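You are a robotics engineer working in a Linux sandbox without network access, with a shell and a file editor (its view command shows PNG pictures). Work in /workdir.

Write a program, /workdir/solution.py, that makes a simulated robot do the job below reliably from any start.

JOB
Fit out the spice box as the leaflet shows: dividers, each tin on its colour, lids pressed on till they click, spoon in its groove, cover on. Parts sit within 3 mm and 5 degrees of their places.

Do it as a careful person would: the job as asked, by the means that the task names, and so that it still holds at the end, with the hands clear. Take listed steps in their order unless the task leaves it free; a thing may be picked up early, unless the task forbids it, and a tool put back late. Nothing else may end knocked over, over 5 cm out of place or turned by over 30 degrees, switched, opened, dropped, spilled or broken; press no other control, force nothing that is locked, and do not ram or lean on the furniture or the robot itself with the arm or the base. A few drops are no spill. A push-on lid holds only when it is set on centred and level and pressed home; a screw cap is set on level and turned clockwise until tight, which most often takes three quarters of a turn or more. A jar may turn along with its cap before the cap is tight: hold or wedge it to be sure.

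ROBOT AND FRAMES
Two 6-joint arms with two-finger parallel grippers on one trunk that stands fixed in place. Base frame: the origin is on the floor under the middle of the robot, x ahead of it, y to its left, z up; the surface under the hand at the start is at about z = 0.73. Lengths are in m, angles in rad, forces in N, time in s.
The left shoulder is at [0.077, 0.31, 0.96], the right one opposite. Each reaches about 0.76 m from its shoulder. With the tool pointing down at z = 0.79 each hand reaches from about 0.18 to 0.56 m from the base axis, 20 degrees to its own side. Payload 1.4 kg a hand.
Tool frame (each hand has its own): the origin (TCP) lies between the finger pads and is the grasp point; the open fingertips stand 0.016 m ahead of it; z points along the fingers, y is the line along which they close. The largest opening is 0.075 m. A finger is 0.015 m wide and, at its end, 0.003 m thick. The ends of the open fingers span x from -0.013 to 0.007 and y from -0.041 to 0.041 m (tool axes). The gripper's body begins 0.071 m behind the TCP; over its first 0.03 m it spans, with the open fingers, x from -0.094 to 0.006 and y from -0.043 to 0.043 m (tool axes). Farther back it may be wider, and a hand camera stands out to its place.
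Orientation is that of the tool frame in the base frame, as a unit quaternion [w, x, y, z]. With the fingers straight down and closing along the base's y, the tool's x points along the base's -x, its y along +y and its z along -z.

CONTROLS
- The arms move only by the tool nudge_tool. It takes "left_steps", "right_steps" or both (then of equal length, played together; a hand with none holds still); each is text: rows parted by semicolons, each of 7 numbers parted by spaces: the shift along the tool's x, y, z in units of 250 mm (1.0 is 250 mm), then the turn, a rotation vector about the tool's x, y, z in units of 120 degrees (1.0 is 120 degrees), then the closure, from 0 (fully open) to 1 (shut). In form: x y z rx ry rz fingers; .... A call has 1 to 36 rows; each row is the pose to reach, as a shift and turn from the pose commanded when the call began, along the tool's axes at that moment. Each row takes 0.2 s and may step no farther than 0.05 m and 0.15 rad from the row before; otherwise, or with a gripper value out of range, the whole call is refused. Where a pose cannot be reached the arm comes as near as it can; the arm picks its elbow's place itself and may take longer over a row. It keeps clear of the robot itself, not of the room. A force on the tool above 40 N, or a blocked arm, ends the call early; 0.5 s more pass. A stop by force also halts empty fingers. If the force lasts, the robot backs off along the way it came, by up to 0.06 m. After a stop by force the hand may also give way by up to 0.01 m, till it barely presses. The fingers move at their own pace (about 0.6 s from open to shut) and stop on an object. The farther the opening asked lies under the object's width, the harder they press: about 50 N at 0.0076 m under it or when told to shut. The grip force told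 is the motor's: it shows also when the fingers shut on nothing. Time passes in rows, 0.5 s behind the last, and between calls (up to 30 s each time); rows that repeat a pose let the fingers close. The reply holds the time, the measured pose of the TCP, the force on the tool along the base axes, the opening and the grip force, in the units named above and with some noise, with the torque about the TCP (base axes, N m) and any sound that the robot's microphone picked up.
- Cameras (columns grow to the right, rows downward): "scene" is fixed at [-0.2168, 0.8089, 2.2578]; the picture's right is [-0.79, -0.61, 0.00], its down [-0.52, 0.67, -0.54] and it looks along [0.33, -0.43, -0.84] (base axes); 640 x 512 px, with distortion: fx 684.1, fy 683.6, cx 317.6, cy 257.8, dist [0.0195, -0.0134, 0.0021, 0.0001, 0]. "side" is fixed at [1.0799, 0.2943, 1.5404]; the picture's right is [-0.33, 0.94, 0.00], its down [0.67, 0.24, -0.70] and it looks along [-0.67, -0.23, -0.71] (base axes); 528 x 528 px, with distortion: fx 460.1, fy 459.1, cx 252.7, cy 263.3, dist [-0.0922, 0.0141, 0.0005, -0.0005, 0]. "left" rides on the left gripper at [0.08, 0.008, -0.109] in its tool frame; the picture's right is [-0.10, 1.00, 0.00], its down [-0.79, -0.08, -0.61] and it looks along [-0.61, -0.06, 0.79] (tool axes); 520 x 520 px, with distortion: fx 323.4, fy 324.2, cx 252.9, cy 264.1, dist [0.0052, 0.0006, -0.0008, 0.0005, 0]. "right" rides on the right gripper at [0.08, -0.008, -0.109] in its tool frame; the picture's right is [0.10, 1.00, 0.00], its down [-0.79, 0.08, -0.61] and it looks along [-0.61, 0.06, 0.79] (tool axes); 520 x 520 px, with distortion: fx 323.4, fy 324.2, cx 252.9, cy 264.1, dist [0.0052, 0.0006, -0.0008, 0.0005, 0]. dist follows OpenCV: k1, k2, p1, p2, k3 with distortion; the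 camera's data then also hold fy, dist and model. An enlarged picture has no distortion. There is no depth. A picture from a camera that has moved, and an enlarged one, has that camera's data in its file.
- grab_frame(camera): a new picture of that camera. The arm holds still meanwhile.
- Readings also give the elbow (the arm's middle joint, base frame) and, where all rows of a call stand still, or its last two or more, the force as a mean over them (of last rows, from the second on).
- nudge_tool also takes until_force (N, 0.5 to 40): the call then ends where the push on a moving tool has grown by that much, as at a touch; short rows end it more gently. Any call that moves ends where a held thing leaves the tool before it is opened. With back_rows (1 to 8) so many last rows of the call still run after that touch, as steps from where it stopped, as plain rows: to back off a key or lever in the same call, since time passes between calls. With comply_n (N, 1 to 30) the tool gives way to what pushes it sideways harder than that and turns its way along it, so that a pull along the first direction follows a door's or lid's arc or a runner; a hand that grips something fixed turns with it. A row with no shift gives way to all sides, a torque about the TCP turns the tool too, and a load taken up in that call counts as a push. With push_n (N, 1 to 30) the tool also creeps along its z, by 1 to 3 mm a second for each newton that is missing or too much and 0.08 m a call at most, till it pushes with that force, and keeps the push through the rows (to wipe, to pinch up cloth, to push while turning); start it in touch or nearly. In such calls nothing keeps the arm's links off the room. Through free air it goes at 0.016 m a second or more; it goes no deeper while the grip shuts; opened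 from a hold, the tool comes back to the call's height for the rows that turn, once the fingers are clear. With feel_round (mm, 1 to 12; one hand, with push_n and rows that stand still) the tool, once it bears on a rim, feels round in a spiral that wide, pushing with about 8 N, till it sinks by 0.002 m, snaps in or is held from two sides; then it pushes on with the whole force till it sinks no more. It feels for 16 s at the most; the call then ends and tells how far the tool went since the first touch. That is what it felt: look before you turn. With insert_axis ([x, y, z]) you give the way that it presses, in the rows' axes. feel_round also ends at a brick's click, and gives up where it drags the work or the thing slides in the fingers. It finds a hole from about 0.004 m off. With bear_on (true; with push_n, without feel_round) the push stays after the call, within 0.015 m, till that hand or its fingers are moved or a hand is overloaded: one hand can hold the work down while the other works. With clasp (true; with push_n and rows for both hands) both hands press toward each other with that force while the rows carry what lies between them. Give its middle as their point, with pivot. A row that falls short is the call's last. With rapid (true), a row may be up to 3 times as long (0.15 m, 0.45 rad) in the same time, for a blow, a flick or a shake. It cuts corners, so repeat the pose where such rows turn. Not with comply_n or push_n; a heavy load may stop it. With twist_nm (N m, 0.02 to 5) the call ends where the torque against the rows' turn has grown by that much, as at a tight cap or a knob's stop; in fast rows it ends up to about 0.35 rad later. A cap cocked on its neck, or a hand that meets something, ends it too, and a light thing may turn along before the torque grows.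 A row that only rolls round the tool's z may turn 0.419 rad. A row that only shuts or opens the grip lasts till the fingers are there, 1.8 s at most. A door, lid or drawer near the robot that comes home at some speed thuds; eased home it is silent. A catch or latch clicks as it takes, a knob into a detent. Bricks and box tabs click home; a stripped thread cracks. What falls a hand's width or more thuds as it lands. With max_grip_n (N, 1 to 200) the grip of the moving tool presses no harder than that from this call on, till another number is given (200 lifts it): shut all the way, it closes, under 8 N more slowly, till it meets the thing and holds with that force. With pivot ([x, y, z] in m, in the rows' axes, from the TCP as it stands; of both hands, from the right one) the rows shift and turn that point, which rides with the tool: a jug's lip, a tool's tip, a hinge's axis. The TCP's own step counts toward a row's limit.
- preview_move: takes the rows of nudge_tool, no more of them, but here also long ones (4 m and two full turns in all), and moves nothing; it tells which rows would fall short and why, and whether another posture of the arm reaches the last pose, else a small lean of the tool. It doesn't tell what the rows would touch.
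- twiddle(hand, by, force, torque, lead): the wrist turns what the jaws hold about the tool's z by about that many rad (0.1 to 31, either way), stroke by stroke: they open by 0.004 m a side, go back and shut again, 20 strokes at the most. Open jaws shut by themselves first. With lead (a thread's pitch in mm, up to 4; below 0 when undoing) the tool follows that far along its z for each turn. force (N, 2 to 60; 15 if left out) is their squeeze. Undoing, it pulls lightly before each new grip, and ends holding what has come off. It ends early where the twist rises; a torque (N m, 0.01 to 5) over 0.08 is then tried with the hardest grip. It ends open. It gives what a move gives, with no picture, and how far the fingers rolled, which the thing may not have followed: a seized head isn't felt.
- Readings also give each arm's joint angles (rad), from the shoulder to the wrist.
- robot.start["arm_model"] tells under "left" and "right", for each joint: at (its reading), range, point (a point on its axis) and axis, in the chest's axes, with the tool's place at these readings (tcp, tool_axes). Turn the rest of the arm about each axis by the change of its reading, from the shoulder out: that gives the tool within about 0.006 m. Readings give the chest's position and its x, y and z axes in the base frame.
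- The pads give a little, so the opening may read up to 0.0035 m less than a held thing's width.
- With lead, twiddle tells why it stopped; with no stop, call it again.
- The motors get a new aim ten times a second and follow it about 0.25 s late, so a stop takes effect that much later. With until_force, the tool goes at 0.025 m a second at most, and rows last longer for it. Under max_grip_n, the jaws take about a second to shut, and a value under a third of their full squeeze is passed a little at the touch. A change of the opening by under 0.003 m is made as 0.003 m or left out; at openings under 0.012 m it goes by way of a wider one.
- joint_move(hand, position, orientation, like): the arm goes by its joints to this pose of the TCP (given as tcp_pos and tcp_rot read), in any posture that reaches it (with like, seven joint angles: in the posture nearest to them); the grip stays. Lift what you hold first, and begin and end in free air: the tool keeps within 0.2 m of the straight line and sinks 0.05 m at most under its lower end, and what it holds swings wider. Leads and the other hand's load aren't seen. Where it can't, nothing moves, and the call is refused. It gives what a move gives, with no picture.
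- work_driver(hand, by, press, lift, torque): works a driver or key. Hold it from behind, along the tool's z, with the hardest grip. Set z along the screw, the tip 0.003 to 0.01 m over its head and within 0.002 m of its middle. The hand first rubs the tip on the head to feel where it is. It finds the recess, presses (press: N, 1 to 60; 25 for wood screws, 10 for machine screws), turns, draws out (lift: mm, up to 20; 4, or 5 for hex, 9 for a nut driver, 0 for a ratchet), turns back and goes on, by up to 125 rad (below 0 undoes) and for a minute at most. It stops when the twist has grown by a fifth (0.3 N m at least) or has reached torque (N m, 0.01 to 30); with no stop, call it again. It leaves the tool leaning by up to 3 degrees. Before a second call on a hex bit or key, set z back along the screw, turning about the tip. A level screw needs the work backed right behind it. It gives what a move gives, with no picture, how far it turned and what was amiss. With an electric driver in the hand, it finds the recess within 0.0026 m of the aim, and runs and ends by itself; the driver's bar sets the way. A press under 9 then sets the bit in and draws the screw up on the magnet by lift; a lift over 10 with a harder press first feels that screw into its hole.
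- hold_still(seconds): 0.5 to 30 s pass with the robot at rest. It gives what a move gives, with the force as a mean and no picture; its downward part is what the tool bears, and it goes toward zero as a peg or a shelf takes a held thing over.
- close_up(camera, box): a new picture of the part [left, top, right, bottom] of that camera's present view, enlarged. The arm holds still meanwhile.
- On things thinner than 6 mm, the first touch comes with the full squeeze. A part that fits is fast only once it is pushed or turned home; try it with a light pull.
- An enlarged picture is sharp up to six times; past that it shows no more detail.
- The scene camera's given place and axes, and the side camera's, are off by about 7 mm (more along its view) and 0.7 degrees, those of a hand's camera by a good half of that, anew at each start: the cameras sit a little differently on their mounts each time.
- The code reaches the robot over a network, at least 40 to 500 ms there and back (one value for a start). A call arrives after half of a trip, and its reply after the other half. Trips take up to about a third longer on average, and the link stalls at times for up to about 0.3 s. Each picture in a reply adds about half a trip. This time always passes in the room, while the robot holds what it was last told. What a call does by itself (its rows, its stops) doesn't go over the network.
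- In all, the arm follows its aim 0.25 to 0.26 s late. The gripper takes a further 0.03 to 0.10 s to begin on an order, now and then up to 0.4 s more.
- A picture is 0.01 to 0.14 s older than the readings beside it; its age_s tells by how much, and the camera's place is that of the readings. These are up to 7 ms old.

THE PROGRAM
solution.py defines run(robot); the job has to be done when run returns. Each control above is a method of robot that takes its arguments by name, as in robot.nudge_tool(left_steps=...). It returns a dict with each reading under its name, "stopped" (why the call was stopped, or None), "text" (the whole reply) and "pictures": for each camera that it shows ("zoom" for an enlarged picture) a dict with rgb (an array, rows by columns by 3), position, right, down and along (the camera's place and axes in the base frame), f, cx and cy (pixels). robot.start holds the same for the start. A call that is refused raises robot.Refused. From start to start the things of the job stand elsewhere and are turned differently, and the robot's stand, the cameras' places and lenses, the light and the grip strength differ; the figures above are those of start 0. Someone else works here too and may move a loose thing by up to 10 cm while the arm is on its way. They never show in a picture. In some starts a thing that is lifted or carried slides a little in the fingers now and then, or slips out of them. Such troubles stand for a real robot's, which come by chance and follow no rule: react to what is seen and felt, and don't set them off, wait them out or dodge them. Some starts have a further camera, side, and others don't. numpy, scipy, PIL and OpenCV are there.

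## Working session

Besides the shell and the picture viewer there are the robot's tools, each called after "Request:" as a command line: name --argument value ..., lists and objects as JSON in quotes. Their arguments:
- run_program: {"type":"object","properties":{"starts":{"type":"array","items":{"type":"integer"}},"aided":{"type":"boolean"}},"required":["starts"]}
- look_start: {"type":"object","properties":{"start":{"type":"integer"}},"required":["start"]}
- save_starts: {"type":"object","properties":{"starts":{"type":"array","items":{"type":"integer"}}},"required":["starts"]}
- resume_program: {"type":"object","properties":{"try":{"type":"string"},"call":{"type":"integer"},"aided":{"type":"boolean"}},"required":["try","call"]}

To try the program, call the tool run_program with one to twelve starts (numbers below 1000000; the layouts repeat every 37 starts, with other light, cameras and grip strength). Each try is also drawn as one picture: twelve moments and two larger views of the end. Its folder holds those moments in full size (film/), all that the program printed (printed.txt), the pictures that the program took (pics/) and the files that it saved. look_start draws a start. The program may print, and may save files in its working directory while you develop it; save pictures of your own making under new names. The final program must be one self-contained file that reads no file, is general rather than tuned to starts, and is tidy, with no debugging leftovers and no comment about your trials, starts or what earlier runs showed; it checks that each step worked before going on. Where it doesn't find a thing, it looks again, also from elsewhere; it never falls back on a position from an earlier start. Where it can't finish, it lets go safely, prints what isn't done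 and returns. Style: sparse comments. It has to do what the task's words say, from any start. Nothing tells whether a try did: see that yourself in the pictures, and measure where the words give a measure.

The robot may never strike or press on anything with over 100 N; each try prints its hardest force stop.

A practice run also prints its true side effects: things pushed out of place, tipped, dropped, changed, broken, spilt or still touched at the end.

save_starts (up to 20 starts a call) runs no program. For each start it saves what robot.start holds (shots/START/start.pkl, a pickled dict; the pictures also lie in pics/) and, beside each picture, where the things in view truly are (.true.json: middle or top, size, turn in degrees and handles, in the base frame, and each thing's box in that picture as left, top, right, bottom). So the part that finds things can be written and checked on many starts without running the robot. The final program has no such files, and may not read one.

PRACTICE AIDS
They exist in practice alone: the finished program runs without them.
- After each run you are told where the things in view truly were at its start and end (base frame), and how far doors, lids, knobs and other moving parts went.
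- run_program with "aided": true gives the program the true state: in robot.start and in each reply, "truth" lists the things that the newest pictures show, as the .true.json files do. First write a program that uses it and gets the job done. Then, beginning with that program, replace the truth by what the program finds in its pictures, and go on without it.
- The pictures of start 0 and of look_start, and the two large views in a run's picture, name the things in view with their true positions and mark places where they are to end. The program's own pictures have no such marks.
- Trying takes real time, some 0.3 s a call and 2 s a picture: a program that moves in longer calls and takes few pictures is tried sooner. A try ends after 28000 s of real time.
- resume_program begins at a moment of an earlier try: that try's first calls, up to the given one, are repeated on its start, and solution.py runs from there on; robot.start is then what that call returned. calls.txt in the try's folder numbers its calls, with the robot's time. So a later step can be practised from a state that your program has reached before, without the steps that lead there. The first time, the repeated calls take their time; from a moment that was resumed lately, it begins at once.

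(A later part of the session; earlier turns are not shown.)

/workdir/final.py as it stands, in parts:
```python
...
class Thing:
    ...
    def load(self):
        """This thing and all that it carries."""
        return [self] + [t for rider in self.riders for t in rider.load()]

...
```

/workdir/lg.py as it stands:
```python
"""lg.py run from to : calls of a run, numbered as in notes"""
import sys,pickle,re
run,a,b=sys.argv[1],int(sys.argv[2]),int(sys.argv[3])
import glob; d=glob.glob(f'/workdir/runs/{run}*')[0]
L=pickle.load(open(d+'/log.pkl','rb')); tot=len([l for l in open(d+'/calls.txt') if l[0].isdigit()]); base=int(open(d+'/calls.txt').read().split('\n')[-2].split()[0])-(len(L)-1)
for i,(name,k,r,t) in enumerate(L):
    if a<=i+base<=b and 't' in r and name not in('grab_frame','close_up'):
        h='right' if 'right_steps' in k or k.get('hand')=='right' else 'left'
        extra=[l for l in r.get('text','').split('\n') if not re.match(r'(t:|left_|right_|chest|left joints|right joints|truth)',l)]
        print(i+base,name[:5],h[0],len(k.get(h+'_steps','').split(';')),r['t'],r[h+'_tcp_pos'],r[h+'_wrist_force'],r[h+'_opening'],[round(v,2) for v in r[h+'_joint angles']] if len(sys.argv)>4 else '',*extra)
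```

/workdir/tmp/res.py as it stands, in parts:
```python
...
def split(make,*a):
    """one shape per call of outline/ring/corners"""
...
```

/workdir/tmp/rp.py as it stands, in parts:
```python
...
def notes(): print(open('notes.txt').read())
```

```bash
cd /workdir && sed -n '/call 684/,/c 839/p' runs/047_start60/notes.txt | cut -c1-220; ./py lg.py 047_start60 795 812 j 2>&1 | cut -c1-250
```

```text
spoon right rake cost 8.71 lean 32 bend 1.75 0.00 t 1499.9 call 684
 one 0.97/118 2.1 -1.2 -0.3 -1.0 -0.2 -0.4
 seen 0.94/353 -2.5 -1.2 2.3 -1.8 0.6 -0.1 z 2.3 c 690
 seen 0.94/106 -0.9 0.3 -0.1 0.0 -0.0 -0.0 z 2.2 c 692
 down 2.9 [-0.4, -1.0, 1.3]
 trim 0 -0.3 -0.9 -2.9 0.1
  feel 2.9 [-0.4, -1.0, 1.3]
  feel 1.3 [-3.2, -2.7, 2.1]
  feel -1.5 [-0.8, -0.5, 2.0]
 grip 0.0075 56.1
 draw lid of the purple tin right cost inf r 0.728 None
TROUBLE the lid of the purple tin cannot be drawn nearer c 696
spoon right rake cost 8.57 lean 32 bend 1.52 0.00 t 1554.0 call 701
 one 0.92/109 6.9 1.2 -3.7 -2.0 -0.9 -0.2
 seen 0.87/324 -1.0 0.7 2.4 -2.5 0.8 -0.3 z 2.4 c 707
 seen 0.91/104 -0.9 0.0 -0.1 0.0 -0.0 0.1 z 2.3 c 709
 down 4.0 [-0.9, -1.0, 1.3]
 trim 0 -0.9 -0.6 -4.0 0.1
  feel 4.0 [-0.9, -1.0, 1.3]
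  feel 2.4 [0.0, -0.1, 2.5]
  feel -1.0 [-2.3, -1.6, 2.4]
  feel -1.7 [-0.5, -0.1, 3.2]
 grip 0.0075 56.3
 draw lid of the purple tin right cost inf r 0.728 None
TROUBLE the lid of the purple tin cannot be drawn nearer c 714
spoon right rake cost 8.57 lean 32 bend 1.52 0.00 t 1600.6 call 719
 one 0.93/110 10.1 0.9 -4.7 -1.7 -1.5 -0.2
 seen 0.75/277 0.7 0.9 1.9 -1.2 0.7 -0.1 z 1.9 c 725
 seen 0.97/110 -1.7 -0.8 0.4 0.0 -0.0 -0.1 z 2.3 c 727
 down 2.0 [-1.6, -0.6, 1.6]
 trim 0 -0.8 -0.5 -2.0 -0.1
  feel 2.0 [-1.6, -0.6, 1.6]
  feel 1.6 [1.0, 0.4, 2.8]
  feel -1.7 [-2.5, -1.5, 3.1]
 grip 0.0075 56.4
 draw lid of the purple tin right cost inf r 0.728 None
TROUBLE the lid of the purple tin cannot be drawn nearer c 731
spoon right rake cost 8.57 lean 32 bend 1.52 0.00 t 1646.0 call 736
 one 0.99/111 11.6 0.1 -3.3 -0.4 -1.4 -0.5
 seen 0.86/316 4.5 0.1 1.6 0.2 0.3 -0.1 z 1.6 c 742
 seen 0.98/111 0.5 -0.9 -0.5 0.0 -0.0 -0.3 z 1.1 c 744
 down 3.6 [-0.6, 0.2, 2.4]
 trim 0 1.0 -0.7 -3.6 -0.1
  feel 3.6 [-0.6, 0.2, 2.4]
  feel 1.7 [-2.1, -1.1, 2.3]
  feel -0.6 [-2.1, -1.1, 2.5]
  feel -1.7 [0.0, -0.8, 4.7]
  feel -2.0 [-4.7, -1.3, 7.4]
 grip 0.0075 56.4
 draw lid of the purple tin right cost 5.78 r 0.728 [ -55.2 -108.8    0. ]
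SHORT t: 1677.7
TROUBLE the right hand has lost its hold c 751
  sync right True [0.2 0.8 0.  0.4 0.  0.1]
   guess 0.70 0.60 gap 4 [517.6 -98.1   1.1] tilt 1 0.91/115 0.93/117
   guess 1.01 0.86 gap 4 [517.6 -98.    1.1] tilt 2 0.90/113 0.94/118
   guess 0.93 0.37 gap 2 [518.6 -98.3   0.4] tilt 9 0.44/55 0.41/52
   guess 0.90 0.37 gap -4 [518.2 -99.   -0.3] tilt 23 0.46/58 0.43/54
   guess 0.88 0.19 gap -0 [ 521.6 -114.    21.4] tilt 31 0.40/51 0.07/9
   guess 0.80 0.00 gap 84 [603.9 -46.4 118.1] tilt 6 0.13/8 0.45/44
   guess 0.80 0.00 gap 72 [ 686.3 -112.6  136.1] tilt 39 0.18/23 0.15/5
 find spoon 0 2 0.89 0.86 False c 757
spoon right rake cost 8.58 lean 32 bend 1.53 0.00 t 1690.5 call 757
 one 1.00/121 5.3 1.3 -1.7 -1.5 -0.7 0.3
 seen 0.84/313 0.0 0.7 1.9 -3.3 0.6 0.4 z 1.9 c 763
 seen 0.92/104 -1.4 -1.0 0.6 0.0 -0.0 -0.4 z 2.6 c 765
 down 3.8 [-0.3, 0.0, 2.6]
 trim 1 0.3 0.7 -0.6 -0.1
  feel 0.7 [-4.1, -3.7, 1.3]
  feel -0.3 [-3.8, -1.8, 2.2]
  feel -2.1 [0.6, 0.4, 1.8]
 grip 0.0 42.8
TROUBLE the spoon is not where it was c 770
   guess 0.70 0.63 gap 3 [ 519.9 -101.8    0.6] tilt 2 1.00/126 0.93/117
   guess 0.70 0.63 gap 3 [ 519.8 -101.7    0.8] tilt 1 0.99/125 0.94/118
   guess 0.70 0.63 gap 3 [ 519.9 -101.8    0.6] tilt 2 1.00/126 0.93/117
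   guess 1.01 0.90 gap 3 [ 519.8 -101.7    0.8] tilt 1 0.99/125 0.93/117
   guess 0.93 0.83 gap 3 [ 520.  -101.8    0.4] tilt 2 1.00/126 0.94/118
   guess 0.92 0.38 gap 2 [ 519.8 -101.6    0.3] tilt 5 0.45/57 0.45/57
   guess 0.89 0.36 gap 2 [ 519.9 -101.1    0.6] tilt 8 0.46/58 0.41/52
   guess 0.87 0.00 gap 74 [625.8 -97.1 118.9] tilt 27 0.06/8 0.29/17
   guess 0.86 0.00 gap 58 [636.8 -88.9 101.2] tilt 40 0.00/0 0.45/44
 find spoon 0 2 0.93 0.90 False c 775
spoon right rake cost 9.21 lean 40 bend 1.68 0.00 t 1735.3 call 775
 one 0.98/123 4.4 -0.2 -1.8 -0.6 -0.6 -0.3
 seen 0.87/330 -2.6 -0.8 2.4 -1.6 0.8 -0.1 z 2.4 c 781
 seen 0.90/103 -0.9 -0.2 -0.1 0.0 -0.1 -0.0 z 2.2 c 783
 down 3.5 [-3.6, -1.7, 1.9]
 trim 0 -0.7 0.9 -3.4 0.1
  feel 3.5 [-3.6, -1.7, 1.9]
  feel 0.8 [-3.9, -1.3, 2.2]
  feel 0.1 [-2.0, -0.1, 2.2]
  feel -1.2 [-0.9, 0.0, 3.0]
 grip 0.0075 56.2
 draw lid of the purple tin right cost 4.27 r 0.728 [ -55.2 -108.8    0. ]
  sync right False [1.  2.4 7.2 4.9 0.9 1.1]
 seen 0.99/92 -0.2 -1.4 -0.1 -0.0 -0.1 -0.0 z -0.8 c 791
  peek down 0.76 lid in spoon frame [ 11.4 -18.5 -11.1] moved -5.6 -1.2 0.3 -0.0 -0.0 -0.0 c 793
   miss [-0.5  0.3 -0.7] [-9.2, 0.5, 3.4]
   miss [-3.5  0.2 -1.3] [-8.0, 0.6, 1.6]
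   miss [-1.6 -3.2  2.5] [10.6, 0.7, -2.3]
   miss [-0.9 -0.9  2. ] [9.5, 0.5, -1.1]
   miss [0.3 0.5 1.9] [8.2, 0.2, -2.3]
   miss [4.3 0.5 1.5] [8.4, -0.1, -2.8]
  peek end 0.95 lid in spoon frame [ 27.7 -12.   -8.3] moved -49.5 -103.2 1.4 0.0 -0.1 -0.0 c 800
SHORT t: 1803.7
TROUBLE stopped in row 19 (right hand): the force on the tool passed its limit at 63 N (the readings are from after the stop) (hand on the robot's body); the commanded pose is now the measured one c 803
  sync right True [1.8 0.3 0.1 0.4 0.2 0.1]
SHORT t: 1809.3
TROUBLE stopped in row 4 (right hand): the force on the tool passed its limit at 73 N (the readings are from after the stop) (hand on the robot's body); the commanded pose is now the measured one c 806
  sync right True [0.4 1.7 1.1 2.  0.6 0.1]
SHORT t: 1814.9
  sync right True [0.2 0.2 0.1 0.1 0.  0.1]
TROUBLE the right arm does not get to its place c 810
SHORT t: 1820.1
TROUBLE stopped in row 4 (right hand): the force on the tool passed its limit at 63 N (the readings are from after the stop) (hand on the robot's body); the commanded pose is now the measured one c 812
  sync right True [2.4 1.7 0.8 1.6 0.7 0.9]
SHORT t: 1825.7
TROUBLE stopped in row 4 (right hand): the force on the tool passed its limit at 63 N (the readings are from after the stop) (hand on the robot's body); the commanded pose is now the measured one c 815
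  sync right True [0.1 1.4 2.2 2.4 0.5 0.1]
SHORT t: 1831.8
TROUBLE stopped in row 4 (right hand): the force on the tool passed its limit at 64 N (the readings are from after the stop) (hand on the robot's body); the commanded pose is now the measured one c 818
  sync right True [0.3 0.4 0.3 0.2 0.1 0.4]
SHORT t: 1837.4
  sync right True [0.1 0.1 0.3 0.  0.  0. ]
TROUBLE the right arm does not get to its place c 822
SHORT t: 1842.8
TROUBLE stopped in row 4 (right hand): the force on the tool passed its limit at 61 N (the readings are from after the stop) (hand on the robot's body); the commanded pose is now the measured one c 824
  sync right True [1.6 0.9 1.2 1.8 0.1 0.3]
SHORT t: 1848.6
TROUBLE stopped in row 4 (right hand): the force on the tool passed its limit at 66 N (the readings are from after the stop) (hand on the robot's body); the commanded pose is now the measured one c 827
  sync right True [1.2 0.  2.1 1.6 1.1 0.4]
SHORT t: 1854.1
  sync right True [0.3 0.4 0.  0.1 0.3 0. ]
SHORT t: 1856.3
  sync right True [0.7 3.  0.3 1.2 0.1 0.3]
   guess 0.70 0.63 gap 7 [ 735.1 -374.5   -1.6] tilt 0 1.00/96 1.00/92
   guess 0.70 0.63 gap 7 [ 735.1 -374.5   -1.6] tilt 0 1.00/96 1.00/92
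   guess 0.70 0.63 gap 7 [ 735.1 -374.5   -1.6] tilt 0 1.00/96 1.00/92
   guess 0.49 0.00 gap 87 [ 783.1 -326.9   86.7] tilt 18 0.18/8 0.11/10
   guess 0.47 0.07 gap -2 [ 801.7 -483.1    0.3] tilt 24 0.26/24 0.06/6
   guess 0.45 0.00 gap 92 [ 769.  -346.1   93.7] tilt 21 0.29/17 0.00/0
   guess 0.45 0.00 gap 71 [ 804.8 -388.4   68.3] tilt 13 0.33/30 0.14/6
   guess 0.45 0.00 gap 54 [ 837.2 -385.    52.7] tilt 15 0.43/33 0.34/14
   guess 0.44 0.00 gap 67 [ 818.4 -385.6   63.6] tilt 12 0.30/28 0.07/3
 find lid of the purple tin 0 2 0.90 0.63 False c 839
795 nudge r 5 1782.6 [0.7228, -0.2763, 0.753] [-8.0, 0.6, 1.6] 0.0075 [0.04, 1.39, 0.0, 0.63, 0.35, 1.57, -0.01]
796 nudge r 8 1785.1 [0.7094, -0.292, 0.7489] [10.6, 0.7, -2.3] 0.0075 [0.01, 1.29, 0.0, 0.86, 0.21, 1.54, -0.04]
797 nudge r 12 1788.5 [0.6916, -0.3228, 0.7491] [9.5, 0.5, -1.1] 0.0075 [-0.05, 1.2, 0.0, 1.04, 0.13, 1.5, -0.07]
798 nudge r 10 1791.4 [0.6762, -0.3479, 0.7491] [8.2, 0.2, -2.3] 0.0075 [-0.1, 1.14, 0.0, 1.16, 0.08, 1.47, -0.11]
799 nudge r 10 1794.3 [0.658, -0.3715, 0.7494] [8.4, -0.1, -2.8] 0.0075 [-0.14, 1.08, 0.0, 1.27, 0.04, 1.44, -0.14]
801 nudge r 2 1796.2 [0.6583, -0.3682, 0.7487] [-5.3, 0.3, 0.6] 0.0075 [-0.14, 1.09, 0.0, 1.26, 0.04, 1.44, -0.14]
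802 nudge r 9 1798.9 [0.657, -0.3688, 0.7947] [1.7, -0.3, -2.8] 0.0075 [-0.14, 0.99, 0.0, 1.26, 0.14, 1.44, -0.14]
803 nudge r 19 1803.7 [0.3106, -0.183, 0.8125] [0.2, 0.2, 6.6] 0.0075 [0.54, -0.01, 0.0, 2.64, -0.02, 1.84, 0.39] stops so far: 1, the hardest at 63 N stopped in row 19 (right hand): the force on the tool passed its limit at 63 N (the readings are fr
804 nudge r 10 1806.6 [0.3116, -0.1837, 0.8589] [0.0, -0.1, -3.5] 0.0075 [0.54, -0.16, 0.0, 2.54, 0.23, 1.84, 0.39] stops so far: 1, the hardest at 63 N
805 joint r 1 1807.8 [0.3098, -0.1827, 0.8591] [0.4, 0.6, -0.2] 0.0075 [0.54, -0.17, 0.0, 2.54, 0.24, 1.84, 0.39] stops so far: 1, the hardest at 63 N
806 nudge r 4 1809.3 [0.302, -0.1825, 0.8077] [3.6, -0.1, 8.5] 0.0075 [0.54, 0.0, 0.0, 2.64, 0.01, 1.81, 0.38] stops so far: 2, the hardest at 73 N stopped in row 4 (right hand): the force on the tool passed its limit at 73 N (the readings are from a
807 nudge r 11 1812.4 [0.3034, -0.1828, 0.8574] [0.6, -0.2, -2.5] 0.0075 [0.54, -0.16, 0.0, 2.53, 0.28, 1.82, 0.38] stops so far: 2, the hardest at 73 N
808 joint r 1 1813.5 [0.3024, -0.1822, 0.8579] [-0.8, -0.9, -3.0] 0.0075 [0.55, -0.17, 0.0, 2.53, 0.29, 1.82, 0.38] stops so far: 2, the hardest at 73 N
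809 nudge r 4 1814.9 [0.3116, -0.1822, 0.8194] [-0.2, 0.0, 2.3] 0.0075 [0.55, -0.04, 0.0, 2.63, 0.0, 1.85, 0.41] right hand out of reach, approached as far as the arm can: row 2 (row 2: the arm would meet the robot's body; short by 0.024 m and 0.052 
810 joint r 1 1816.0 [0.3128, -0.1819, 0.8194] [-1.7, -1.4, -1.3] 0.0075 [0.55, -0.04, 0.0, 2.64, -0.01, 1.85, 0.41] stops so far: 2, the hardest at 73 N
811 nudge r 8 1818.5 [0.3125, -0.1811, 0.8582] [0.7, -0.2, -3.5] 0.0075 [0.55, -0.17, 0.0, 2.55, 0.21, 1.85, 0.4] stops so far: 2, the hardest at 73 N
812 nudge r 4 1820.1 [0.3032, -0.1836, 0.81] [2.0, -1.2, 5.1] 0.0075 [0.55, -0.01, 0.0, 2.64, 0.01, 1.83, 0.39] stops so far: 3, the hardest at 73 N stopped in row 4 (right hand): the force on the tool passed its limit at 63 N (the readings are from 
```

```bash
cd /workdir && cat > tmp/lh.py <<'EOF'
import sys,pickle,glob,re,numpy as np
for d in sorted(glob.glob(f'/workdir/runs/{sys.argv[1]}*')):
    L=pickle.load(open(d+'/log.pkl','rb')); lines=open(d+'/notes.txt').read().split('\n'); trip=grip=''
    for l in lines:
        if ' cost ' in l and 'call' in l: trip=l
        if l.startswith(' grip'): grip=l
        if l.startswith(' trim'): trim=l
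        if 'lost its hold' in l:
            c=int(l.split()[-1]); h='left' if 'left hand' in l else 'right'; print(d[-11:],trip[:60],'|',trim,grip)
            for i in range(c-3,c+1):
                n,k,r,_=L[i]
                if h+'_opening' in r: print('    ',i,n,len(k.get(h+'_steps','').split(';')),r['t'],r[h+'_tcp_pos'],r[h+'_opening'],r[h+'_grip_force'],r.get('heard'),(r.get('stopped') or '')[:110])
EOF
./py tmp/lh.py 047
```

```text
047_start42 spoon left final cost 0.78 lean 0 bend 1.86 1.61 t 1402.8 ca |  trim 3 0.0 -1.2 -3.4 0.1  grip 0.0047 53.7
     731 nudge_tool 1 1433.1 [0.3117, 0.1121, 0.7472] 0.02 0.0 None 
     732 nudge_tool 1 1434.1 [0.3115, 0.112, 0.7471] 0.02 0.0 None 
     733 nudge_tool 2 1435.4 [0.314, 0.1106, 0.7468] 0.0047 53.7 None 
     734 nudge_tool 5 1437.7 [0.3124, 0.1123, 0.7622] 0.0 41.2 None stopped in row 5 (left hand): the held thing left the tool; the commanded pose is now the measured one
047_start44 green tin right relay cost 0.33 lean 20 bend 0.76 1.80 t 406 |  trim 0 -0.2 0.0 0.4 -0.1  grip 0.0454 50.3
     213 nudge_tool 2 424.1 [0.5425, -0.0782, 0.777] 0.0454 50.3 None 
     214 nudge_tool 5 425.8 [0.5424, -0.0769, 0.7906] 0.0454 50.0 None 
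     215 nudge_tool 15 428.2 [0.4863, -0.0687, 0.8978] 0.0 36.0 None stopped in row 5 (right hand): the held thing left the tool; the commanded pose is now the measured one
047_start44 green tin right relay cost 0.37 lean 25 bend 0.85 1.90 t 435 |  trim 2 0.3 0.4 1.3 0.2  grip 0.0454 50.0
     227 nudge_tool 2 453.6 [0.5522, -0.0718, 0.7751] 0.0661 0.1 None 
     228 nudge_tool 2 454.9 [0.5523, -0.0716, 0.7753] 0.0454 50.0 None 
     229 nudge_tool 5 456.6 [0.5539, -0.0707, 0.7895] 0.0454 50.1 None 
     230 nudge_tool 16 459.1 [0.5177, -0.0626, 0.8962] 0.0 34.9 None stopped in row 6 (right hand): the held thing left the tool; the commanded pose is now the measured one
047_start44 green tin right relay cost 0.36 lean 25 bend 0.88 1.90 t 467 |  trim 0 0.1 -0.7 -1.0 -0.3  grip 0.0451 49.8
     241 nudge_tool 2 486.7 [0.5635, -0.1092, 0.7768] 0.0451 49.8 None 
     242 nudge_tool 5 488.4 [0.5648, -0.1094, 0.7893] 0.0451 50.4 None 
     243 nudge_tool 16 490.8 [0.5291, -0.1008, 0.894] 0.0 36.1 None stopped in row 5 (right hand): the held thing left the tool; the commanded pose is now the measured one
047_start44 cover left final cost 0.11 lean 5 bend 1.19 1.12 t 1374.4 ca |  trim 2 -0.2 0.1 0.6 0.1  grip 0.0229 49.9
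     725 nudge_tool 5 1396.3 [0.4772, 0.3269, 0.8186] 0.0229 50.3 None 
     726 nudge_tool 1 1400.5 [0.4772, 0.3271, 0.8191] 0.0229 49.7 None 
     728 nudge_tool 14 1403.1 [0.4755, 0.3082, 0.8968] 0.0 38.2 None stopped in row 4 (left hand): the held thing left the tool; the commanded pose is now the measured one
047_start47 purple tin left final cost 0.17 lean 5 bend 1.32 1.37 t 601. |  trim 3 -0.2 -0.8 0.5 -0.0  grip 0.0454 51.9
     331 nudge_tool 2 618.4 [0.3283, 0.0004, 0.779] 0.0662 0.0 None 
     332 nudge_tool 2 620.1 [0.3281, 0.0006, 0.7791] 0.0454 51.9 None 
     333 nudge_tool 5 621.7 [0.3284, 0.0007, 0.798] 0.0454 51.9 None 
     334 nudge_tool 15 623.7 [0.3498, 0.0377, 0.9002] 0.0 35.0 None stopped in row 5 (left hand): the held thing left the tool; the commanded pose is now the measured one
047_start50 red tin left final cost 0.85 lean 25 bend 0.85 1.74 t 272.5  |  trim 0 -0.5 0.3 -0.7 -0.1  grip 0.0452 54.4
     145 nudge_tool 15 287.8 [0.4125, -0.1317, 0.7886] 0.0659 0.0 None 
     147 nudge_tool 2 289.6 [0.4132, -0.1332, 0.7885] 0.0452 54.4 None 
     148 nudge_tool 5 291.9 [0.4133, -0.1328, 0.8021] 0.0 37.2 None stopped in row 5 (left hand): the held thing left the tool; the commanded pose is now the measured one
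047_start50 purple tin left final cost 0.76 lean 20 bend 1.24 0.94 t 612 |  trim 3 -0.9 0.8 -0.9 0.1  grip 0.0452 53.6
     330 nudge_tool 2 629.8 [0.3637, -0.0804, 0.7867] 0.0663 0.0 None 
     331 nudge_tool 2 631.4 [0.3661, -0.0804, 0.788] 0.0452 53.6 None 
     332 nudge_tool 5 633.0 [0.3668, -0.082, 0.8057] 0.0452 54.3 None 
     333 nudge_tool 15 635.4 [0.4359, -0.0127, 0.9108] 0.0 41.3 thud stopped in row 6 (left hand): the held thing left the tool; the commanded pose is now the measured one
047_start54 blue tin right relay cost 0.03 lean 5 bend 1.86 1.21 t 505.0 |  trim 0 -0.4 0.5 -0.3 -0.0  grip 0.0453 54.7
     242 nudge_tool 2 524.5 [0.347, -0.188, 0.7776] 0.0453 54.7 None 
     243 nudge_tool 5 526.3 [0.3484, -0.1872, 0.7936] 0.0453 55.1 None 
     244 nudge_tool 15 529.0 [0.3468, -0.1463, 0.9015] 0.0 42.7 thud stopped in row 6 (right hand): the held thing left the tool; the commanded pose is now the measured one
047_start54 purple tin left final cost 1.20 lean 25 bend 1.37 0.82 t 740 |  trim 0 0.2 -0.6 0.2 0.1  grip 0.0453 54.7
     348 nudge_tool 2 758.0 [0.38, -0.0665, 0.7831] 0.0453 54.7 None 
     349 nudge_tool 5 759.8 [0.3802, -0.0669, 0.7987] 0.0469 0.1 None 
     350 nudge_tool 17 761.4 [0.3804, -0.0673, 0.8058] 0.0 42.4 None stopped in row 1 (left hand): the held thing left the tool; the commanded pose is now the measured one
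047_start60 spoon right rake cost 8.57 lean 32 bend 1.52 0.00 t 1646.0 c |  trim 0 1.0 -0.7 -3.6 -0.1  grip 0.0075 56.4
     748 nudge_tool 1 1671.9 [0.4915, -0.1017, 0.7457] 0.0205 0.4 None 
     749 nudge_tool 2 1673.3 [0.4934, -0.101, 0.7456] 0.0075 56.4 None 
     750 nudge_tool 5 1675.2 [0.4925, -0.1008, 0.7597] 0.0075 56.2 None 
     751 nudge_tool 17 1677.7 [0.4958, -0.0995, 0.8941] 0.0 43.6 None stopped in row 4 (right hand): the held thing left the tool; the commanded pose is now the measured one
```

```bash
cd /workdir && ./py tmp/acc.py 047 | cut -c1-150
```

```text
== _start42
t red tin  c 177 l obs  -1.1  -1.5  0.1 true  -1.4  -2.9  0.0 | rests  -1.1  -1.5 -0.1 true  -1.5  -1.9  0.0 | err   0.4   0.4 0.95
t yellow t c 214 l obs   1.2  -1.7 -0.3 true   0.9   0.1  0.0 | rests   1.8   0.3 -0.3 true   1.9   0.2  0.0 | err  -0.1   0.1 0.75
t green ti c 250 l obs   0.0  -1.4  0.2 true  -0.1  -2.3  0.0 | rests   0.1  -0.7 -0.1 true  -0.1  -2.3  0.0 | err   0.2   1.5 0.85
t yellow t c 262 l obs   0.2  -0.2  0.3 true   1.9   0.2  0.0 | rests   1.7   1.3 -0.1 true   1.9   0.2  0.0 | err  -0.2   1.1 0.80
t yellow t c 276 l obs   0.1   0.7  0.3 true   0.8   1.1  0.0 | rests   1.5   2.0 -0.1 true   0.8   1.1  0.0 | err   0.7   0.9 0.75
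t yellow t c 306 l obs  -0.7   1.3  0.3 true  -0.1   1.0  0.0 | rests   0.3   2.2 -0.1 true  -0.1   1.0  0.0 | err   0.4   1.2 0.78
t blue tin c 336 l obs  -0.8   1.3  0.5 true  -0.6   1.9  0.0 | rests  -0.5   1.7  0.1 true  -0.6   1.9  0.0 | err   0.2  -0.2 0.89
t red tin  c 351 l obs  -0.2  -0.4  1.4 true   0.4  -0.7  1.0 | rests   0.4   0.0  0.3 true   0.3   0.3  0.0 | err   0.1  -0.3 0.83
t green ti c 378 l obs   0.2   1.8  0.0 true   0.4   1.8  0.0 | rests   0.1   2.0 -0.1 true   0.4   1.8  0.0 | err  -0.4   0.2 0.86
t blue tin c 398 l obs  -0.4   0.3  0.5 true  -0.5   0.9  0.0 | rests   0.1   0.6  0.2 true  -0.5   0.9  0.0 | err   0.6  -0.3 0.88
t black ti c 434 l obs   0.6   0.5  1.1 true   0.2   0.7  1.0 | rests   1.1   0.4 -0.1 true   0.2   0.7  0.0 | err   0.9  -0.3 0.93
t purple t c 470 l obs  -0.5   0.8  0.4 true  -1.2   1.3  1.0 | rests   0.1   0.9 -0.5 true  -1.2   1.3  0.0 | err   1.4  -0.4 0.85
l purple t c 511 l obs  -0.5   1.6  0.0 true  -1.2   1.3  0.0 | rests  -0.4   1.8 -0.3 true  -1.2   1.3  0.0 | err   0.8   0.5 0.86
l green ti c 546 l obs  -1.4  -0.2  0.1 true  -1.4   0.6  1.0 | rests  -1.0  -0.1 -0.5 true  -1.4   0.6  0.0 | err   0.4  -0.7 0.94
l yellow t c 616 l obs   0.4  -0.3  0.1 true  -0.0   0.0  0.0 | rests   0.2   0.1  0.1 true  -0.0   0.0  0.0 | err   0.3   0.1 0.83
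l red tin  c 697 r obs   0.1  -0.1 -0.1 true   0.3   0.3  0.0 | rests   0.3   0.2 -0.3 true   0.4  -0.7  0.0 | err  -0.1   0.9 0.98
s spoon    c 777 l obs   1.2  -0.6  2.2 true  -0.6  -0.6  1.0 | rests   1.2  -0.6  1.4 true  -0.6  -0.6  0.0 | err   1.8   0.0 0.88
eyes [[0.4, -0.4, 0.8], [0.8, -0.3, 0.5]]
== _start44
t red tin  c 165 r obs  -0.9  -0.5  0.4 true  -0.8  -1.2  1.0 | rests  -0.6  -0.6 -0.2 true  -0.8  -1.2  0.0 | err   0.2   0.6 0.83
t yellow t c 190 l obs   0.5   0.4  0.1 true   2.1   0.8  0.0 | rests   1.7   1.4 -0.3 true   2.1   0.8  0.0 | err  -0.4   0.6 0.81
t yellow t c 206 l obs   1.0  -0.4  1.8 true   2.2  -0.2  2.0 | rests   1.9   0.6 -0.2 true   2.1   0.8  0.0 | err  -0.3  -0.2 0.83
t green ti c 290 l obs  -0.4  -1.2 -0.5 true   0.2  -1.3  0.0 | rests   0.0  -1.4 -0.5 true   0.2  -1.3  0.0 | err  -0.1  -0.1 0.83
t yellow t c 307 l obs  -0.3  -1.0  0.1 true   0.2  -1.2  0.0 | rests  -0.2  -0.9 -0.2 true   0.2  -1.2  0.0 | err  -0.4   0.3 0.91
t blue tin c 333 r obs  -0.8  -0.7  0.2 true  -0.8  -1.2  0.0 | rests  -0.4  -0.6 -0.3 true  -0.8  -1.2  0.0 | err   0.4   0.7 0.81
t black ti c 358 l obs   1.2   0.6  0.2 true   1.2  -0.2  0.0 | rests   1.3   0.3 -0.2 true   1.2  -0.2  0.0 | err   0.1   0.5 0.91
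t purple t c 399 l obs  -0.5  -1.0 -0.3 true  -0.8  -1.3  0.0 | rests  -0.3  -1.1 -0.5 true  -0.8  -1.3  0.0 | err   0.5   0.2 0.83
l blue tin c 439 r obs  -1.3  -0.3 -0.3 true  -1.8  -1.2  0.0 | rests  -1.6  -0.6 -0.3 true  -1.8  -1.2  0.0 | err   0.2   0.6 0.91
l red tin  c 596 r obs  -1.2  -0.2  0.4 true  -0.8  -1.2  1.0 | rests  -1.2  -0.2 -0.4 true  -0.8  -1.2  0.0 | err  -0.4   1.0 0.88
l blue tin c 616 l obs  -0.3  -0.4  0.5 true  -0.8  -1.2  0.0 | rests  -0.3  -0.3  0.4 true   0.2  -1.2  0.0 | err  -0.5   0.9 0.88
l green ti c 646 l obs  -0.4   0.3  0.8 true   0.1   0.7  1.0 | rests  -0.5   0.5 -0.3 true   0.1   0.7  0.0 | err  -0.6  -0.2 0.90
l yellow t c 680 r obs  -0.6  -0.1  0.8 true   0.2  -0.2  1.0 | rests  -0.1  -0.3 -0.2 true   0.2  -0.2  0.0 | err  -0.2  -0.0 0.85
s spoon    c 715 l obs  -1.1   1.3  1.7 true  -1.0   0.7  1.0 | rests  -0.8   1.5  0.2 true  -1.0   0.7  0.0 | err   0.2   0.7 0.86
eyes [[-0.3, -0.3, 0.9], [0.7, -0.3, 0.6]]
== _start46
t red tin  c 179 l obs  -0.2   0.3  0.2 true  -0.4  -0.1  0.0 | rests  -0.6   0.8 -0.0 true  -0.5   0.9  0.0 | err  -0.1  -0.2 0.79
t yellow t c 219 l obs  -1.5   0.5  0.2 true  -1.5  -0.3  0.0 | rests  -1.3  -0.4 -0.3 true  -1.5  -0.3  0.0 | err   0.2  -0.1 0.75
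t green ti c 262 l obs  -0.0   0.5  0.1 true   0.4   0.7  0.0 | rests  -0.2   0.8 -0.0 true   0.4   0.7  0.0 | err  -0.6   0.1 0.78
t blue tin c 293 l obs   0.9   0.7  1.4 true   0.7   0.9  1.0 | rests   1.3   1.6 -0.2 true   1.6   1.0  0.0 | err  -0.4   0.7 0.81
t black ti c 333 l obs   0.0  -0.4  0.2 true  -0.4  -0.3  0.0 | rests   0.1  -0.5 -0.1 true  -0.4  -0.3  0.0 | err   0.5  -0.2 0.86
t purple t c 359 l obs  -1.2   0.8  0.2 true  -1.5   1.5  0.0 | rests  -1.9   0.8  0.1 true  -1.5   1.5  0.0 | err  -0.4  -0.7 0.83
l blue tin c 410 r obs  -1.5  -0.5 -0.2 true  -2.2  -1.2  0.0 | rests  -1.6  -0.6 -0.2 true  -2.2  -1.2  0.0 | err   0.7   0.6 0.87
l blue tin c 467 l obs   0.1   0.4  0.4 true   0.7  -0.1  0.0 | rests   0.3   0.4  0.2 true   0.7  -0.1  0.0 | err  -0.5   0.5 0.81
l red tin  c 519 l obs   1.0   0.4 -0.2 true   1.6   0.0  0.0 | rests   1.5   0.7 -0.0 true   1.6   0.0  0.0 | err  -0.1   0.7 0.90
l green ti c 617 l obs   0.7   0.7 -0.3 true   0.4   0.7  0.0 | rests   0.4   0.6 -0.2 true   0.4   0.7  0.0 | err   0.0  -0.1 0.90
l yellow t c 671 l obs   1.2  -0.2  0.4 true   0.5  -0.2  0.0 | rests  -0.5   0.6 -0.0 true  -0.6   0.8  0.0 | err   0.0  -0.2 0.86
s spoon    c 704 l obs  -0.3  -1.2  0.9 true  -1.7  -1.4  1.0 | rests  -0.3  -1.2  0.0 true  -1.7  -1.4  0.0 | err   1.4   0.3 0.86
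l red tin  c 726 l obs  -1.4   0.8  1.7 true  -0.5   0.9  2.0 | rests  -0.9   0.8 -0.4 true  -0.5   0.9  0.0 | err  -0.4  -0.1 0.76
eyes [[-0.0, -0.4, 0.9], [0.8, -0.3, 0.6]]
== _start47
t red tin  c 171 l obs   1.4   0.5  0.4 true   1.0   1.8  0.0 | rests   1.7   0.6 -0.1 true   1.0   1.8  0.0 | err   0.7  -1.1 0.88
t yellow t c 218 l obs  -0.2  -0.3  0.9 true  -1.0  -0.3  1.0 | rests   0.1  -0.2 -0.2 true  -1.0  -0.3  0.0 | err   1.1   0.1 0.84
t green ti c 258 l obs  -0.0  -0.0  0.4 true  -1.0  -0.3  0.0 | rests  -0.1   0.3 -0.1 true  -1.0  -0.3  0.0 | err   0.9   0.6 0.93
t blue tin c 281 l obs  -0.6   0.4  0.4 true  -1.0   1.8  0.0 | rests  -0.3   0.6 -0.2 true  -1.0   1.8  0.0 | err   0.7  -1.1 0.92
t black ti c 310 l obs   0.9   0.3  1.0 true   1.0   0.8  1.0 | rests   1.1   0.7 -0.0 true   1.0   0.8  0.0 | err   0.1  -0.1 0.94
t purple t c 364 l obs  -0.2  -1.3 -0.1 true   0.0  -1.3  0.0 | rests   0.1  -1.5 -0.5 true   0.0  -1.3  0.0 | err   0.1  -0.2 0.89
l yellow t c 414 l obs  -1.2   0.7  1.2 true  -2.0   0.8  2.0 | rests  -1.3   0.5 -0.4 true  -2.0   0.8  0.0 | err   0.7  -0.2 0.84
l blue tin c 451 r obs   0.3   0.6  0.5 true   0.0   0.8  1.0 | rests   0.4   0.8 -0.3 true   0.0   0.8  0.0 | err   0.4   0.0 0.96
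l green ti c 488 l obs  -0.5  -0.3  0.8 true  -2.0  -0.3  1.0 | rests  -0.4  -0.5 -0.2 true  -1.0  -1.3  0.0 | err   0.6   0.7 0.80
l purple t c 566 l obs   0.1   0.5  0.0 true   0.0   0.8  0.0 | rests  -0.1   0.8 -0.2 true   0.0   0.8  0.0 | err  -0.1   0.1 0.82
s spoon    c 658 l obs  -0.0   1.2  5.6 true   0.0   1.8  5.0 | rests   0.0   1.1  0.5 true   0.0   1.8  0.0 | err   0.0  -0.6 0.91
eyes [[-0.3, -0.3, 0.9], [0.8, -0.3, 0.5]]
== _start50
t red tin  c 180 l obs  -1.1  -0.4  1.9 true  -2.8  -0.8  2.0 | rests  -0.6  -0.1  0.1 true  -1.8  -0.5  0.0 | err   1.2   0.4 0.91
t yellow t c 210 l obs  -0.8   0.5  1.3 true  -2.2  -1.2  0.0 | rests  -0.6  -0.2  0.4 true  -1.3  -0.8  0.0 | err   0.7   0.7 0.84
t green ti c 251 l obs  -1.1  -0.7  0.7 true  -1.7  -1.5  0.0 | rests  -0.4  -1.5  0.3 true  -1.7  -1.5  0.0 | err   1.3   0.1 0.88
t blue tin c 280 l obs   0.7  -1.0  0.3 true  -0.2  -0.5  0.0 | rests   0.2  -0.2 -0.2 true  -0.2  -0.5  0.0 | err   0.4   0.3 0.88
t black ti c 310 l obs  -0.6  -1.2  0.2 true  -0.6  -1.2  0.0 | rests  -0.7  -0.7 -0.1 true  -0.6  -1.2  0.0 | err  -0.1   0.6 0.91
t purple t c 370 l obs  -0.8  -0.7  0.8 true  -2.3  -1.3  0.0 | rests  -1.5  -0.7  0.3 true  -2.3  -1.3  0.0 | err   0.8   0.6 0.89
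l black ti c 406 l obs   0.5  -1.2  0.3 true  -0.6  -1.2  0.0 | rests   0.4  -1.1  0.0 true  -0.6  -1.2  0.0 | err   1.0   0.2 0.81
l yellow t c 503 l obs  -0.6  -1.0  1.0 true  -1.9  -2.1  0.0 | rests  -0.6  -1.0  1.0 true  -1.9  -2.1  0.0 | err   1.3   1.1 0.76
l yellow t c 527 l obs   1.0   0.3  1.0 true  -0.4  -0.5  1.0 | rests   0.8   0.7  0.3 true   0.2   0.8  0.0 | err   0.5  -0.1 0.85
l green ti c 681 l obs  -1.1   0.2  0.6 true  -3.0  -0.9  0.0 | rests  -1.2  -0.4  0.6 true  -3.0  -0.9  0.0 | err   1.7   0.5 0.84
l purple t c 941 l obs   1.1  -0.5  0.3 true  -0.1  -1.6  0.0 | rests   1.2  -0.8  0.2 true   0.9  -1.3  0.0 | err   0.4   0.5 0.91
s spoon    c 986 l obs  -1.1   1.1  1.4 true  -2.8   1.2  0.0 | rests  -0.1   1.0  4.0 true  -2.8   1.2  0.0 | err   2.7  -0.2 0.83
l green ti c1009 l obs   1.0   0.5  0.4 true  -0.2   0.1  0.0 | rests   1.0   1.1  0.6 true  -0.2   0.1  0.0 | err   1.1   1.0 0.89
eyes [[0.3, -0.1, 0.9], [0.1, 0.8, 0.6]]
== _start52
t red tin  c 162 l obs   0.0   0.1 -0.1 true  -1.4   0.8  0.0 | rests  -0.2  -0.3 -0.3 true  -1.4   0.8  0.0 | err   1.3  -1.1 0.82
t yellow t c 204 l obs   0.0   0.6  0.6 true   0.5   1.8  1.0 | rests   1.1   2.5 -0.3 true   0.5   1.8  0.0 | err   0.6   0.7 0.74
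t yellow t c 229 l obs   0.4   0.0  0.0 true   0.4  -0.2  0.0 | rests   0.4   0.4 -0.1 true   0.4  -0.2  0.0 | err  -0.0   0.6 0.77
t green ti c 285 l obs   0.6   0.7  0.5 true   0.2   0.0  1.0 | rests   0.9   0.6 -0.3 true   0.2   0.0  0.0 | err   0.7   0.6 0.76
t blue tin c 325 l obs  -0.3   1.1  0.2 true  -0.5   2.6  0.0 | rests  -0.0   1.2 -0.1 true  -0.5   2.6  0.0 | err   0.5  -1.4 0.87
t black ti c 364 l obs  -0.2   1.2  0.1 true  -0.7   1.8  0.0 | rests  -0.1   1.0 -0.3 true  -0.7   1.8  0.0 | err   0.6  -0.7 0.84
t purple t c 412 l obs   1.2   0.6  1.3 true   1.1   0.8  2.0 | rests   1.7   0.2 -0.8 true   1.1   0.8  0.0 | err   0.6  -0.7 0.77
l purple t c 458 l obs   0.1  -0.5  0.4 true  -1.0  -1.0  1.0 | rests  -0.6  -2.0 -0.4 true  -1.1  -2.0  0.0 | err   0.5   0.0 0.83
l purple t c 477 l obs   0.4   0.5  1.2 true   0.0  -0.1  2.0 | rests  -0.5   0.0 -0.4 true  -1.0  -0.0  0.0 | err   0.5   0.0 0.84
l black ti c 559 l obs   0.4   0.3  0.0 true   0.2   0.7  0.0 | rests   0.9   0.3 -0.1 true   0.2   0.7  0.0 | err   0.6  -0.4 0.76
l green ti c 596 l obs  -0.3  -0.4  0.7 true  -0.8  -0.9  1.0 | rests   0.4  -1.1 -0.5 true   0.1  -2.0  0.0 | err   0.3   0.9 0.83
l yellow t c 653 l obs   0.1  -1.0 -0.0 true  -0.6  -0.1  0.0 | rests   0.1  -1.3 -0.2 true  -0.6  -0.1  0.0 | err   0.8  -1.2 0.96
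l green ti c 688 l obs   0.4   1.2  1.4 true  -0.8   0.1  2.0 | rests   1.2   1.8 -0.4 true   0.3   1.0  0.0 | err   1.0   0.8 0.85
s spoon    c 791 l obs   1.3   0.4  1.0 true   0.8   0.5  1.0 | rests   1.2   0.3  0.0 true   0.8   0.5  0.0 | err   0.4  -0.3 0.79
l green ti c 823 l obs   1.0   0.9  1.0 true   0.2   0.0  1.0 | rests   2.1   1.9 -0.1 true   1.3   1.0  0.0 | err   0.8   0.9 0.77
l green ti c 844 l obs  -1.4   0.3  0.3 true  -1.8   0.2  0.0 | rests  -1.6   0.9 -0.3 true  -1.8   0.2  0.0 | err   0.2   0.7 0.68
eyes [[-0.5, -0.3, 0.8], [0.7, -0.4, 0.5]]
== _start54
t red tin  c 167 r obs  -0.4   0.4  1.7 true  -0.6  -0.8  2.0 | rests  -0.5   0.4 -0.2 true  -0.6  -0.8  0.0 | err   0.2   1.2 0.87
t yellow t c 199 l obs  -0.4  -0.5  1.1 true  -0.8  -2.1  0.0 | rests  -0.2  -1.2  0.2 true  -0.7  -3.1  0.0 | err   0.5   1.9 0.85
t green ti c 235 l obs  -0.8   0.8  0.5 true  -0.3  -0.3  0.0 | rests  -0.1   0.8 -0.1 true  -0.3  -0.3  0.0 | err   0.2   1.1 0.85
t blue tin c 285 l obs   0.4   0.3  0.2 true  -0.4  -0.1  0.0 | rests   0.4   0.5 -0.2 true  -0.4  -0.1  0.0 | err   0.8   0.6 0.89
t yellow t c 301 l obs   0.1  -0.6  0.7 true  -0.9  -1.1  0.0 | rests  -0.4  -0.2 -0.0 true  -0.9  -1.1  0.0 | err   0.5   0.9 0.82
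t black ti c 330 l obs  -0.0   0.0  0.4 true  -0.7  -0.4  0.0 | rests  -0.1   0.4 -0.0 true  -0.7  -0.4  0.0 | err   0.6   0.8 0.95
t purple t c 386 l obs  -0.2  -1.5  0.1 true  -0.9  -1.7  0.0 | rests   0.2  -0.9  0.1 true  -0.9  -1.7  0.0 | err   1.1   0.8 0.89
l black ti c 466 l obs   1.5  -1.1  0.0 true   0.5  -2.3  0.0 | rests   1.2  -1.0  0.0 true   0.4  -1.3  0.0 | err   0.9   0.3 0.77
l purple t c 596 l obs   2.7   0.4 -0.1 true   2.0  -0.4  0.0 | rests   2.8   0.6 -0.0 true   2.0  -0.4  0.0 | err   0.8   1.0 0.94
l purple t c 614 l obs   0.9   0.6 -0.2 true  -0.1   0.4  0.0 | rests   0.7   0.8 -0.0 true  -0.1   0.4  0.0 | err   0.9   0.4 0.95
l blue tin c 664 l obs  -1.0   0.3  0.9 true  -1.3  -1.2  1.0 | rests  -1.3   0.6 -0.1 true  -1.4  -0.2  0.0 | err   0.1   0.8 0.85
l green ti c 711 l obs  -0.1   0.6  1.0 true  -1.4   0.6  1.0 | rests  -0.7   0.8  0.3 true  -1.4   0.6  0.0 | err   0.7   0.2 0.80
s spoon    c 745 l obs  -0.1  -0.8  1.3 true  -0.6  -0.6  1.0 | rests  -0.1  -0.7  0.5 true  -0.6  -0.6  0.0 | err   0.5  -0.1 0.97
eyes [[0.4, -0.4, 0.8], [0.4, 0.8, 0.6]]
== _start60
t red tin  c 180 r obs   0.5  -0.5  0.5 true   0.4  -1.1  1.0 | rests  -0.0  -0.1 -0.0 true   0.4  -0.1  0.0 | err  -0.4  -0.0 0.88
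t yellow t c 211 r obs   0.4   0.2  0.9 true   0.3  -0.2  1.0 | rests   0.4   0.1  0.0 true   0.3  -0.2  0.0 | err   0.1   0.3 0.82
t green ti c 235 r obs  -0.9   0.4  0.1 true  -0.7  -0.3  0.0 | rests  -0.7   0.3 -0.1 true  -0.7  -0.3  0.0 | err   0.0   0.7 0.83
t blue tin c 275 l obs   0.6  -1.2  0.4 true   1.5  -1.1  1.0 | rests   1.6  -0.5 -0.0 true   1.5  -1.1  0.0 | err   0.1   0.6 0.86
t black ti c 321 l obs  -0.9   0.9 -0.2 true  -0.6   0.7  0.0 | rests  -1.0   0.9 -0.2 true  -0.6   0.7  0.0 | err  -0.4   0.2 0.97
t purple t c 354 r obs  -0.4  -0.2  0.5 true   0.4  -0.3  0.0 | rests  -0.4  -0.4 -0.1 true   0.4  -0.3  0.0 | err  -0.8  -0.1 0.92
l red tin  c 428 l obs  -0.1   1.1 -0.2 true   0.3   0.9  0.0 | rests  -0.0   1.3 -0.4 true   0.3   0.9  0.0 | err  -0.3   0.4 0.83
l yellow t c 500 r obs   0.0   1.2  0.0 true   0.3  -0.2  0.0 | rests   0.0   1.2 -0.1 true   0.3  -0.2  0.0 | err  -0.3   1.4 0.90
l blue tin c 558 l obs  -0.4  -0.4  1.6 true   0.5  -1.1  2.0 | rests  -0.8   0.4 -0.3 true  -0.5  -0.2  0.0 | err  -0.3   0.6 0.95
l purple t c 885 l obs  -0.3   0.4  1.2 true  -0.6  -0.4  2.0 | rests  -0.2  -0.0 -0.7 true  -0.6  -0.4  0.0 | err   0.4   0.4 0.83
s spoon    c 953 r obs  -0.1  -1.0  1.8 true  -0.8  -1.3  1.0 | rests  -1.0  -1.0  1.0 true  -0.8  -1.3  0.0 | err  -0.2   0.3 0.84
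eyes [[-0.8, -0.4, 0.4], [0.7, 0.4, 0.6]]
== _start76
t red tin  c 155 l obs   0.1  -1.4  0.3 true   0.0  -2.3  1.0 | rests   0.5  -1.4 -0.2 true   0.0  -2.3  0.0 | err   0.5   0.9 0.84
t yellow t c 190 l obs  -1.0   0.2  2.0 true  -2.0  -0.3  2.0 | rests  -2.1   0.7 -0.1 true  -2.0   0.8  0.0 | err  -0.1  -0.1 0.92
t yellow t c 205 l obs  -0.2   1.0  0.2 true   0.0   0.8  0.0 | rests  -0.1   0.8 -0.2 true   0.0   0.8  0.0 | err  -0.1   0.1 0.89
t green ti c 247 l obs   0.1  -0.8 -0.2 true   0.0  -1.3  0.0 | rests  -0.2  -0.9 -0.2 true   0.0  -1.3  0.0 | err  -0.2   0.3 0.84
t blue tin c 276 r obs  -0.5   0.3 -0.3 true  -1.0  -0.3  0.0 | rests  -0.4   0.4 -0.4 true  -1.0  -0.3  0.0 | err   0.6   0.6 0.86
t black ti c 305 r obs  -0.3  -1.2  0.5 true   0.0  -1.3  1.0 | rests  -0.6  -1.2 -0.3 true  -1.0  -1.3  0.0 | err   0.4   0.0 0.91
t purple t c 337 l obs  -0.0  -0.7  0.0 true   0.0  -0.3  0.0 | rests  -0.2  -0.6 -0.2 true   0.0  -0.3  0.0 | err  -0.2  -0.3 0.87
l purple t c 377 l obs   0.3  -1.3 -0.4 true   0.0  -2.3  0.0 | rests   0.3  -1.3 -0.6 true   0.0  -2.3  0.0 | err   0.3   1.0 0.96
l green ti c 429 l obs  -0.9   0.4 -0.5 true  -1.0  -0.3  0.0 | rests  -4.4   1.7 -0.8 true  -4.0   1.8  0.0 | err  -0.4  -0.0 0.90
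l green ti c 466 l obs   0.0   1.4 -0.2 true   0.0   0.8  1.0 | rests   0.3   1.6 -1.0 true   1.0   0.8  0.0 | err  -0.7   0.9 0.90
t red tin  c 541 l obs   1.2   0.1  0.7 true   1.0  -0.3  0.0 | rests   1.5   0.5  0.3 true   1.0  -0.3  0.0 | err   0.5   0.7 0.84
l red tin  c 574 r obs   1.2   0.1 -0.4 true   1.0  -0.3  0.0 | rests   3.0   1.8 -0.3 true   3.0   0.8  0.0 | err   0.0   1.1 0.92
l red tin  c 605 l obs  -1.7  -0.2  0.7 true  -2.0  -0.3  0.0 | rests  -1.5  -0.3  0.6 true  -2.0  -1.3  0.0 | err   0.5   1.0 0.84
l yellow t c 640 l obs   0.6   0.0  0.3 true   0.0  -0.3  1.0 | rests   0.8  -0.1 -0.1 true   1.0  -0.3  0.0 | err  -0.2   0.2 0.86
s spoon    c 749 l obs   0.3   0.4  2.6 true  -1.0   0.8  1.0 | rests   0.3   0.7  1.2 true  -1.0   0.8  0.0 | err   1.3  -0.1 0.75
l purple t c 773 l obs  -0.3  -1.3 -0.0 true   0.0  -2.3  1.0 | rests  -0.4  -1.1 -0.6 true   0.0  -1.3  0.0 | err  -0.4   0.1 0.95
eyes [[-0.4, -0.4, 0.8], [0.8, -0.2, 0.6]]
```

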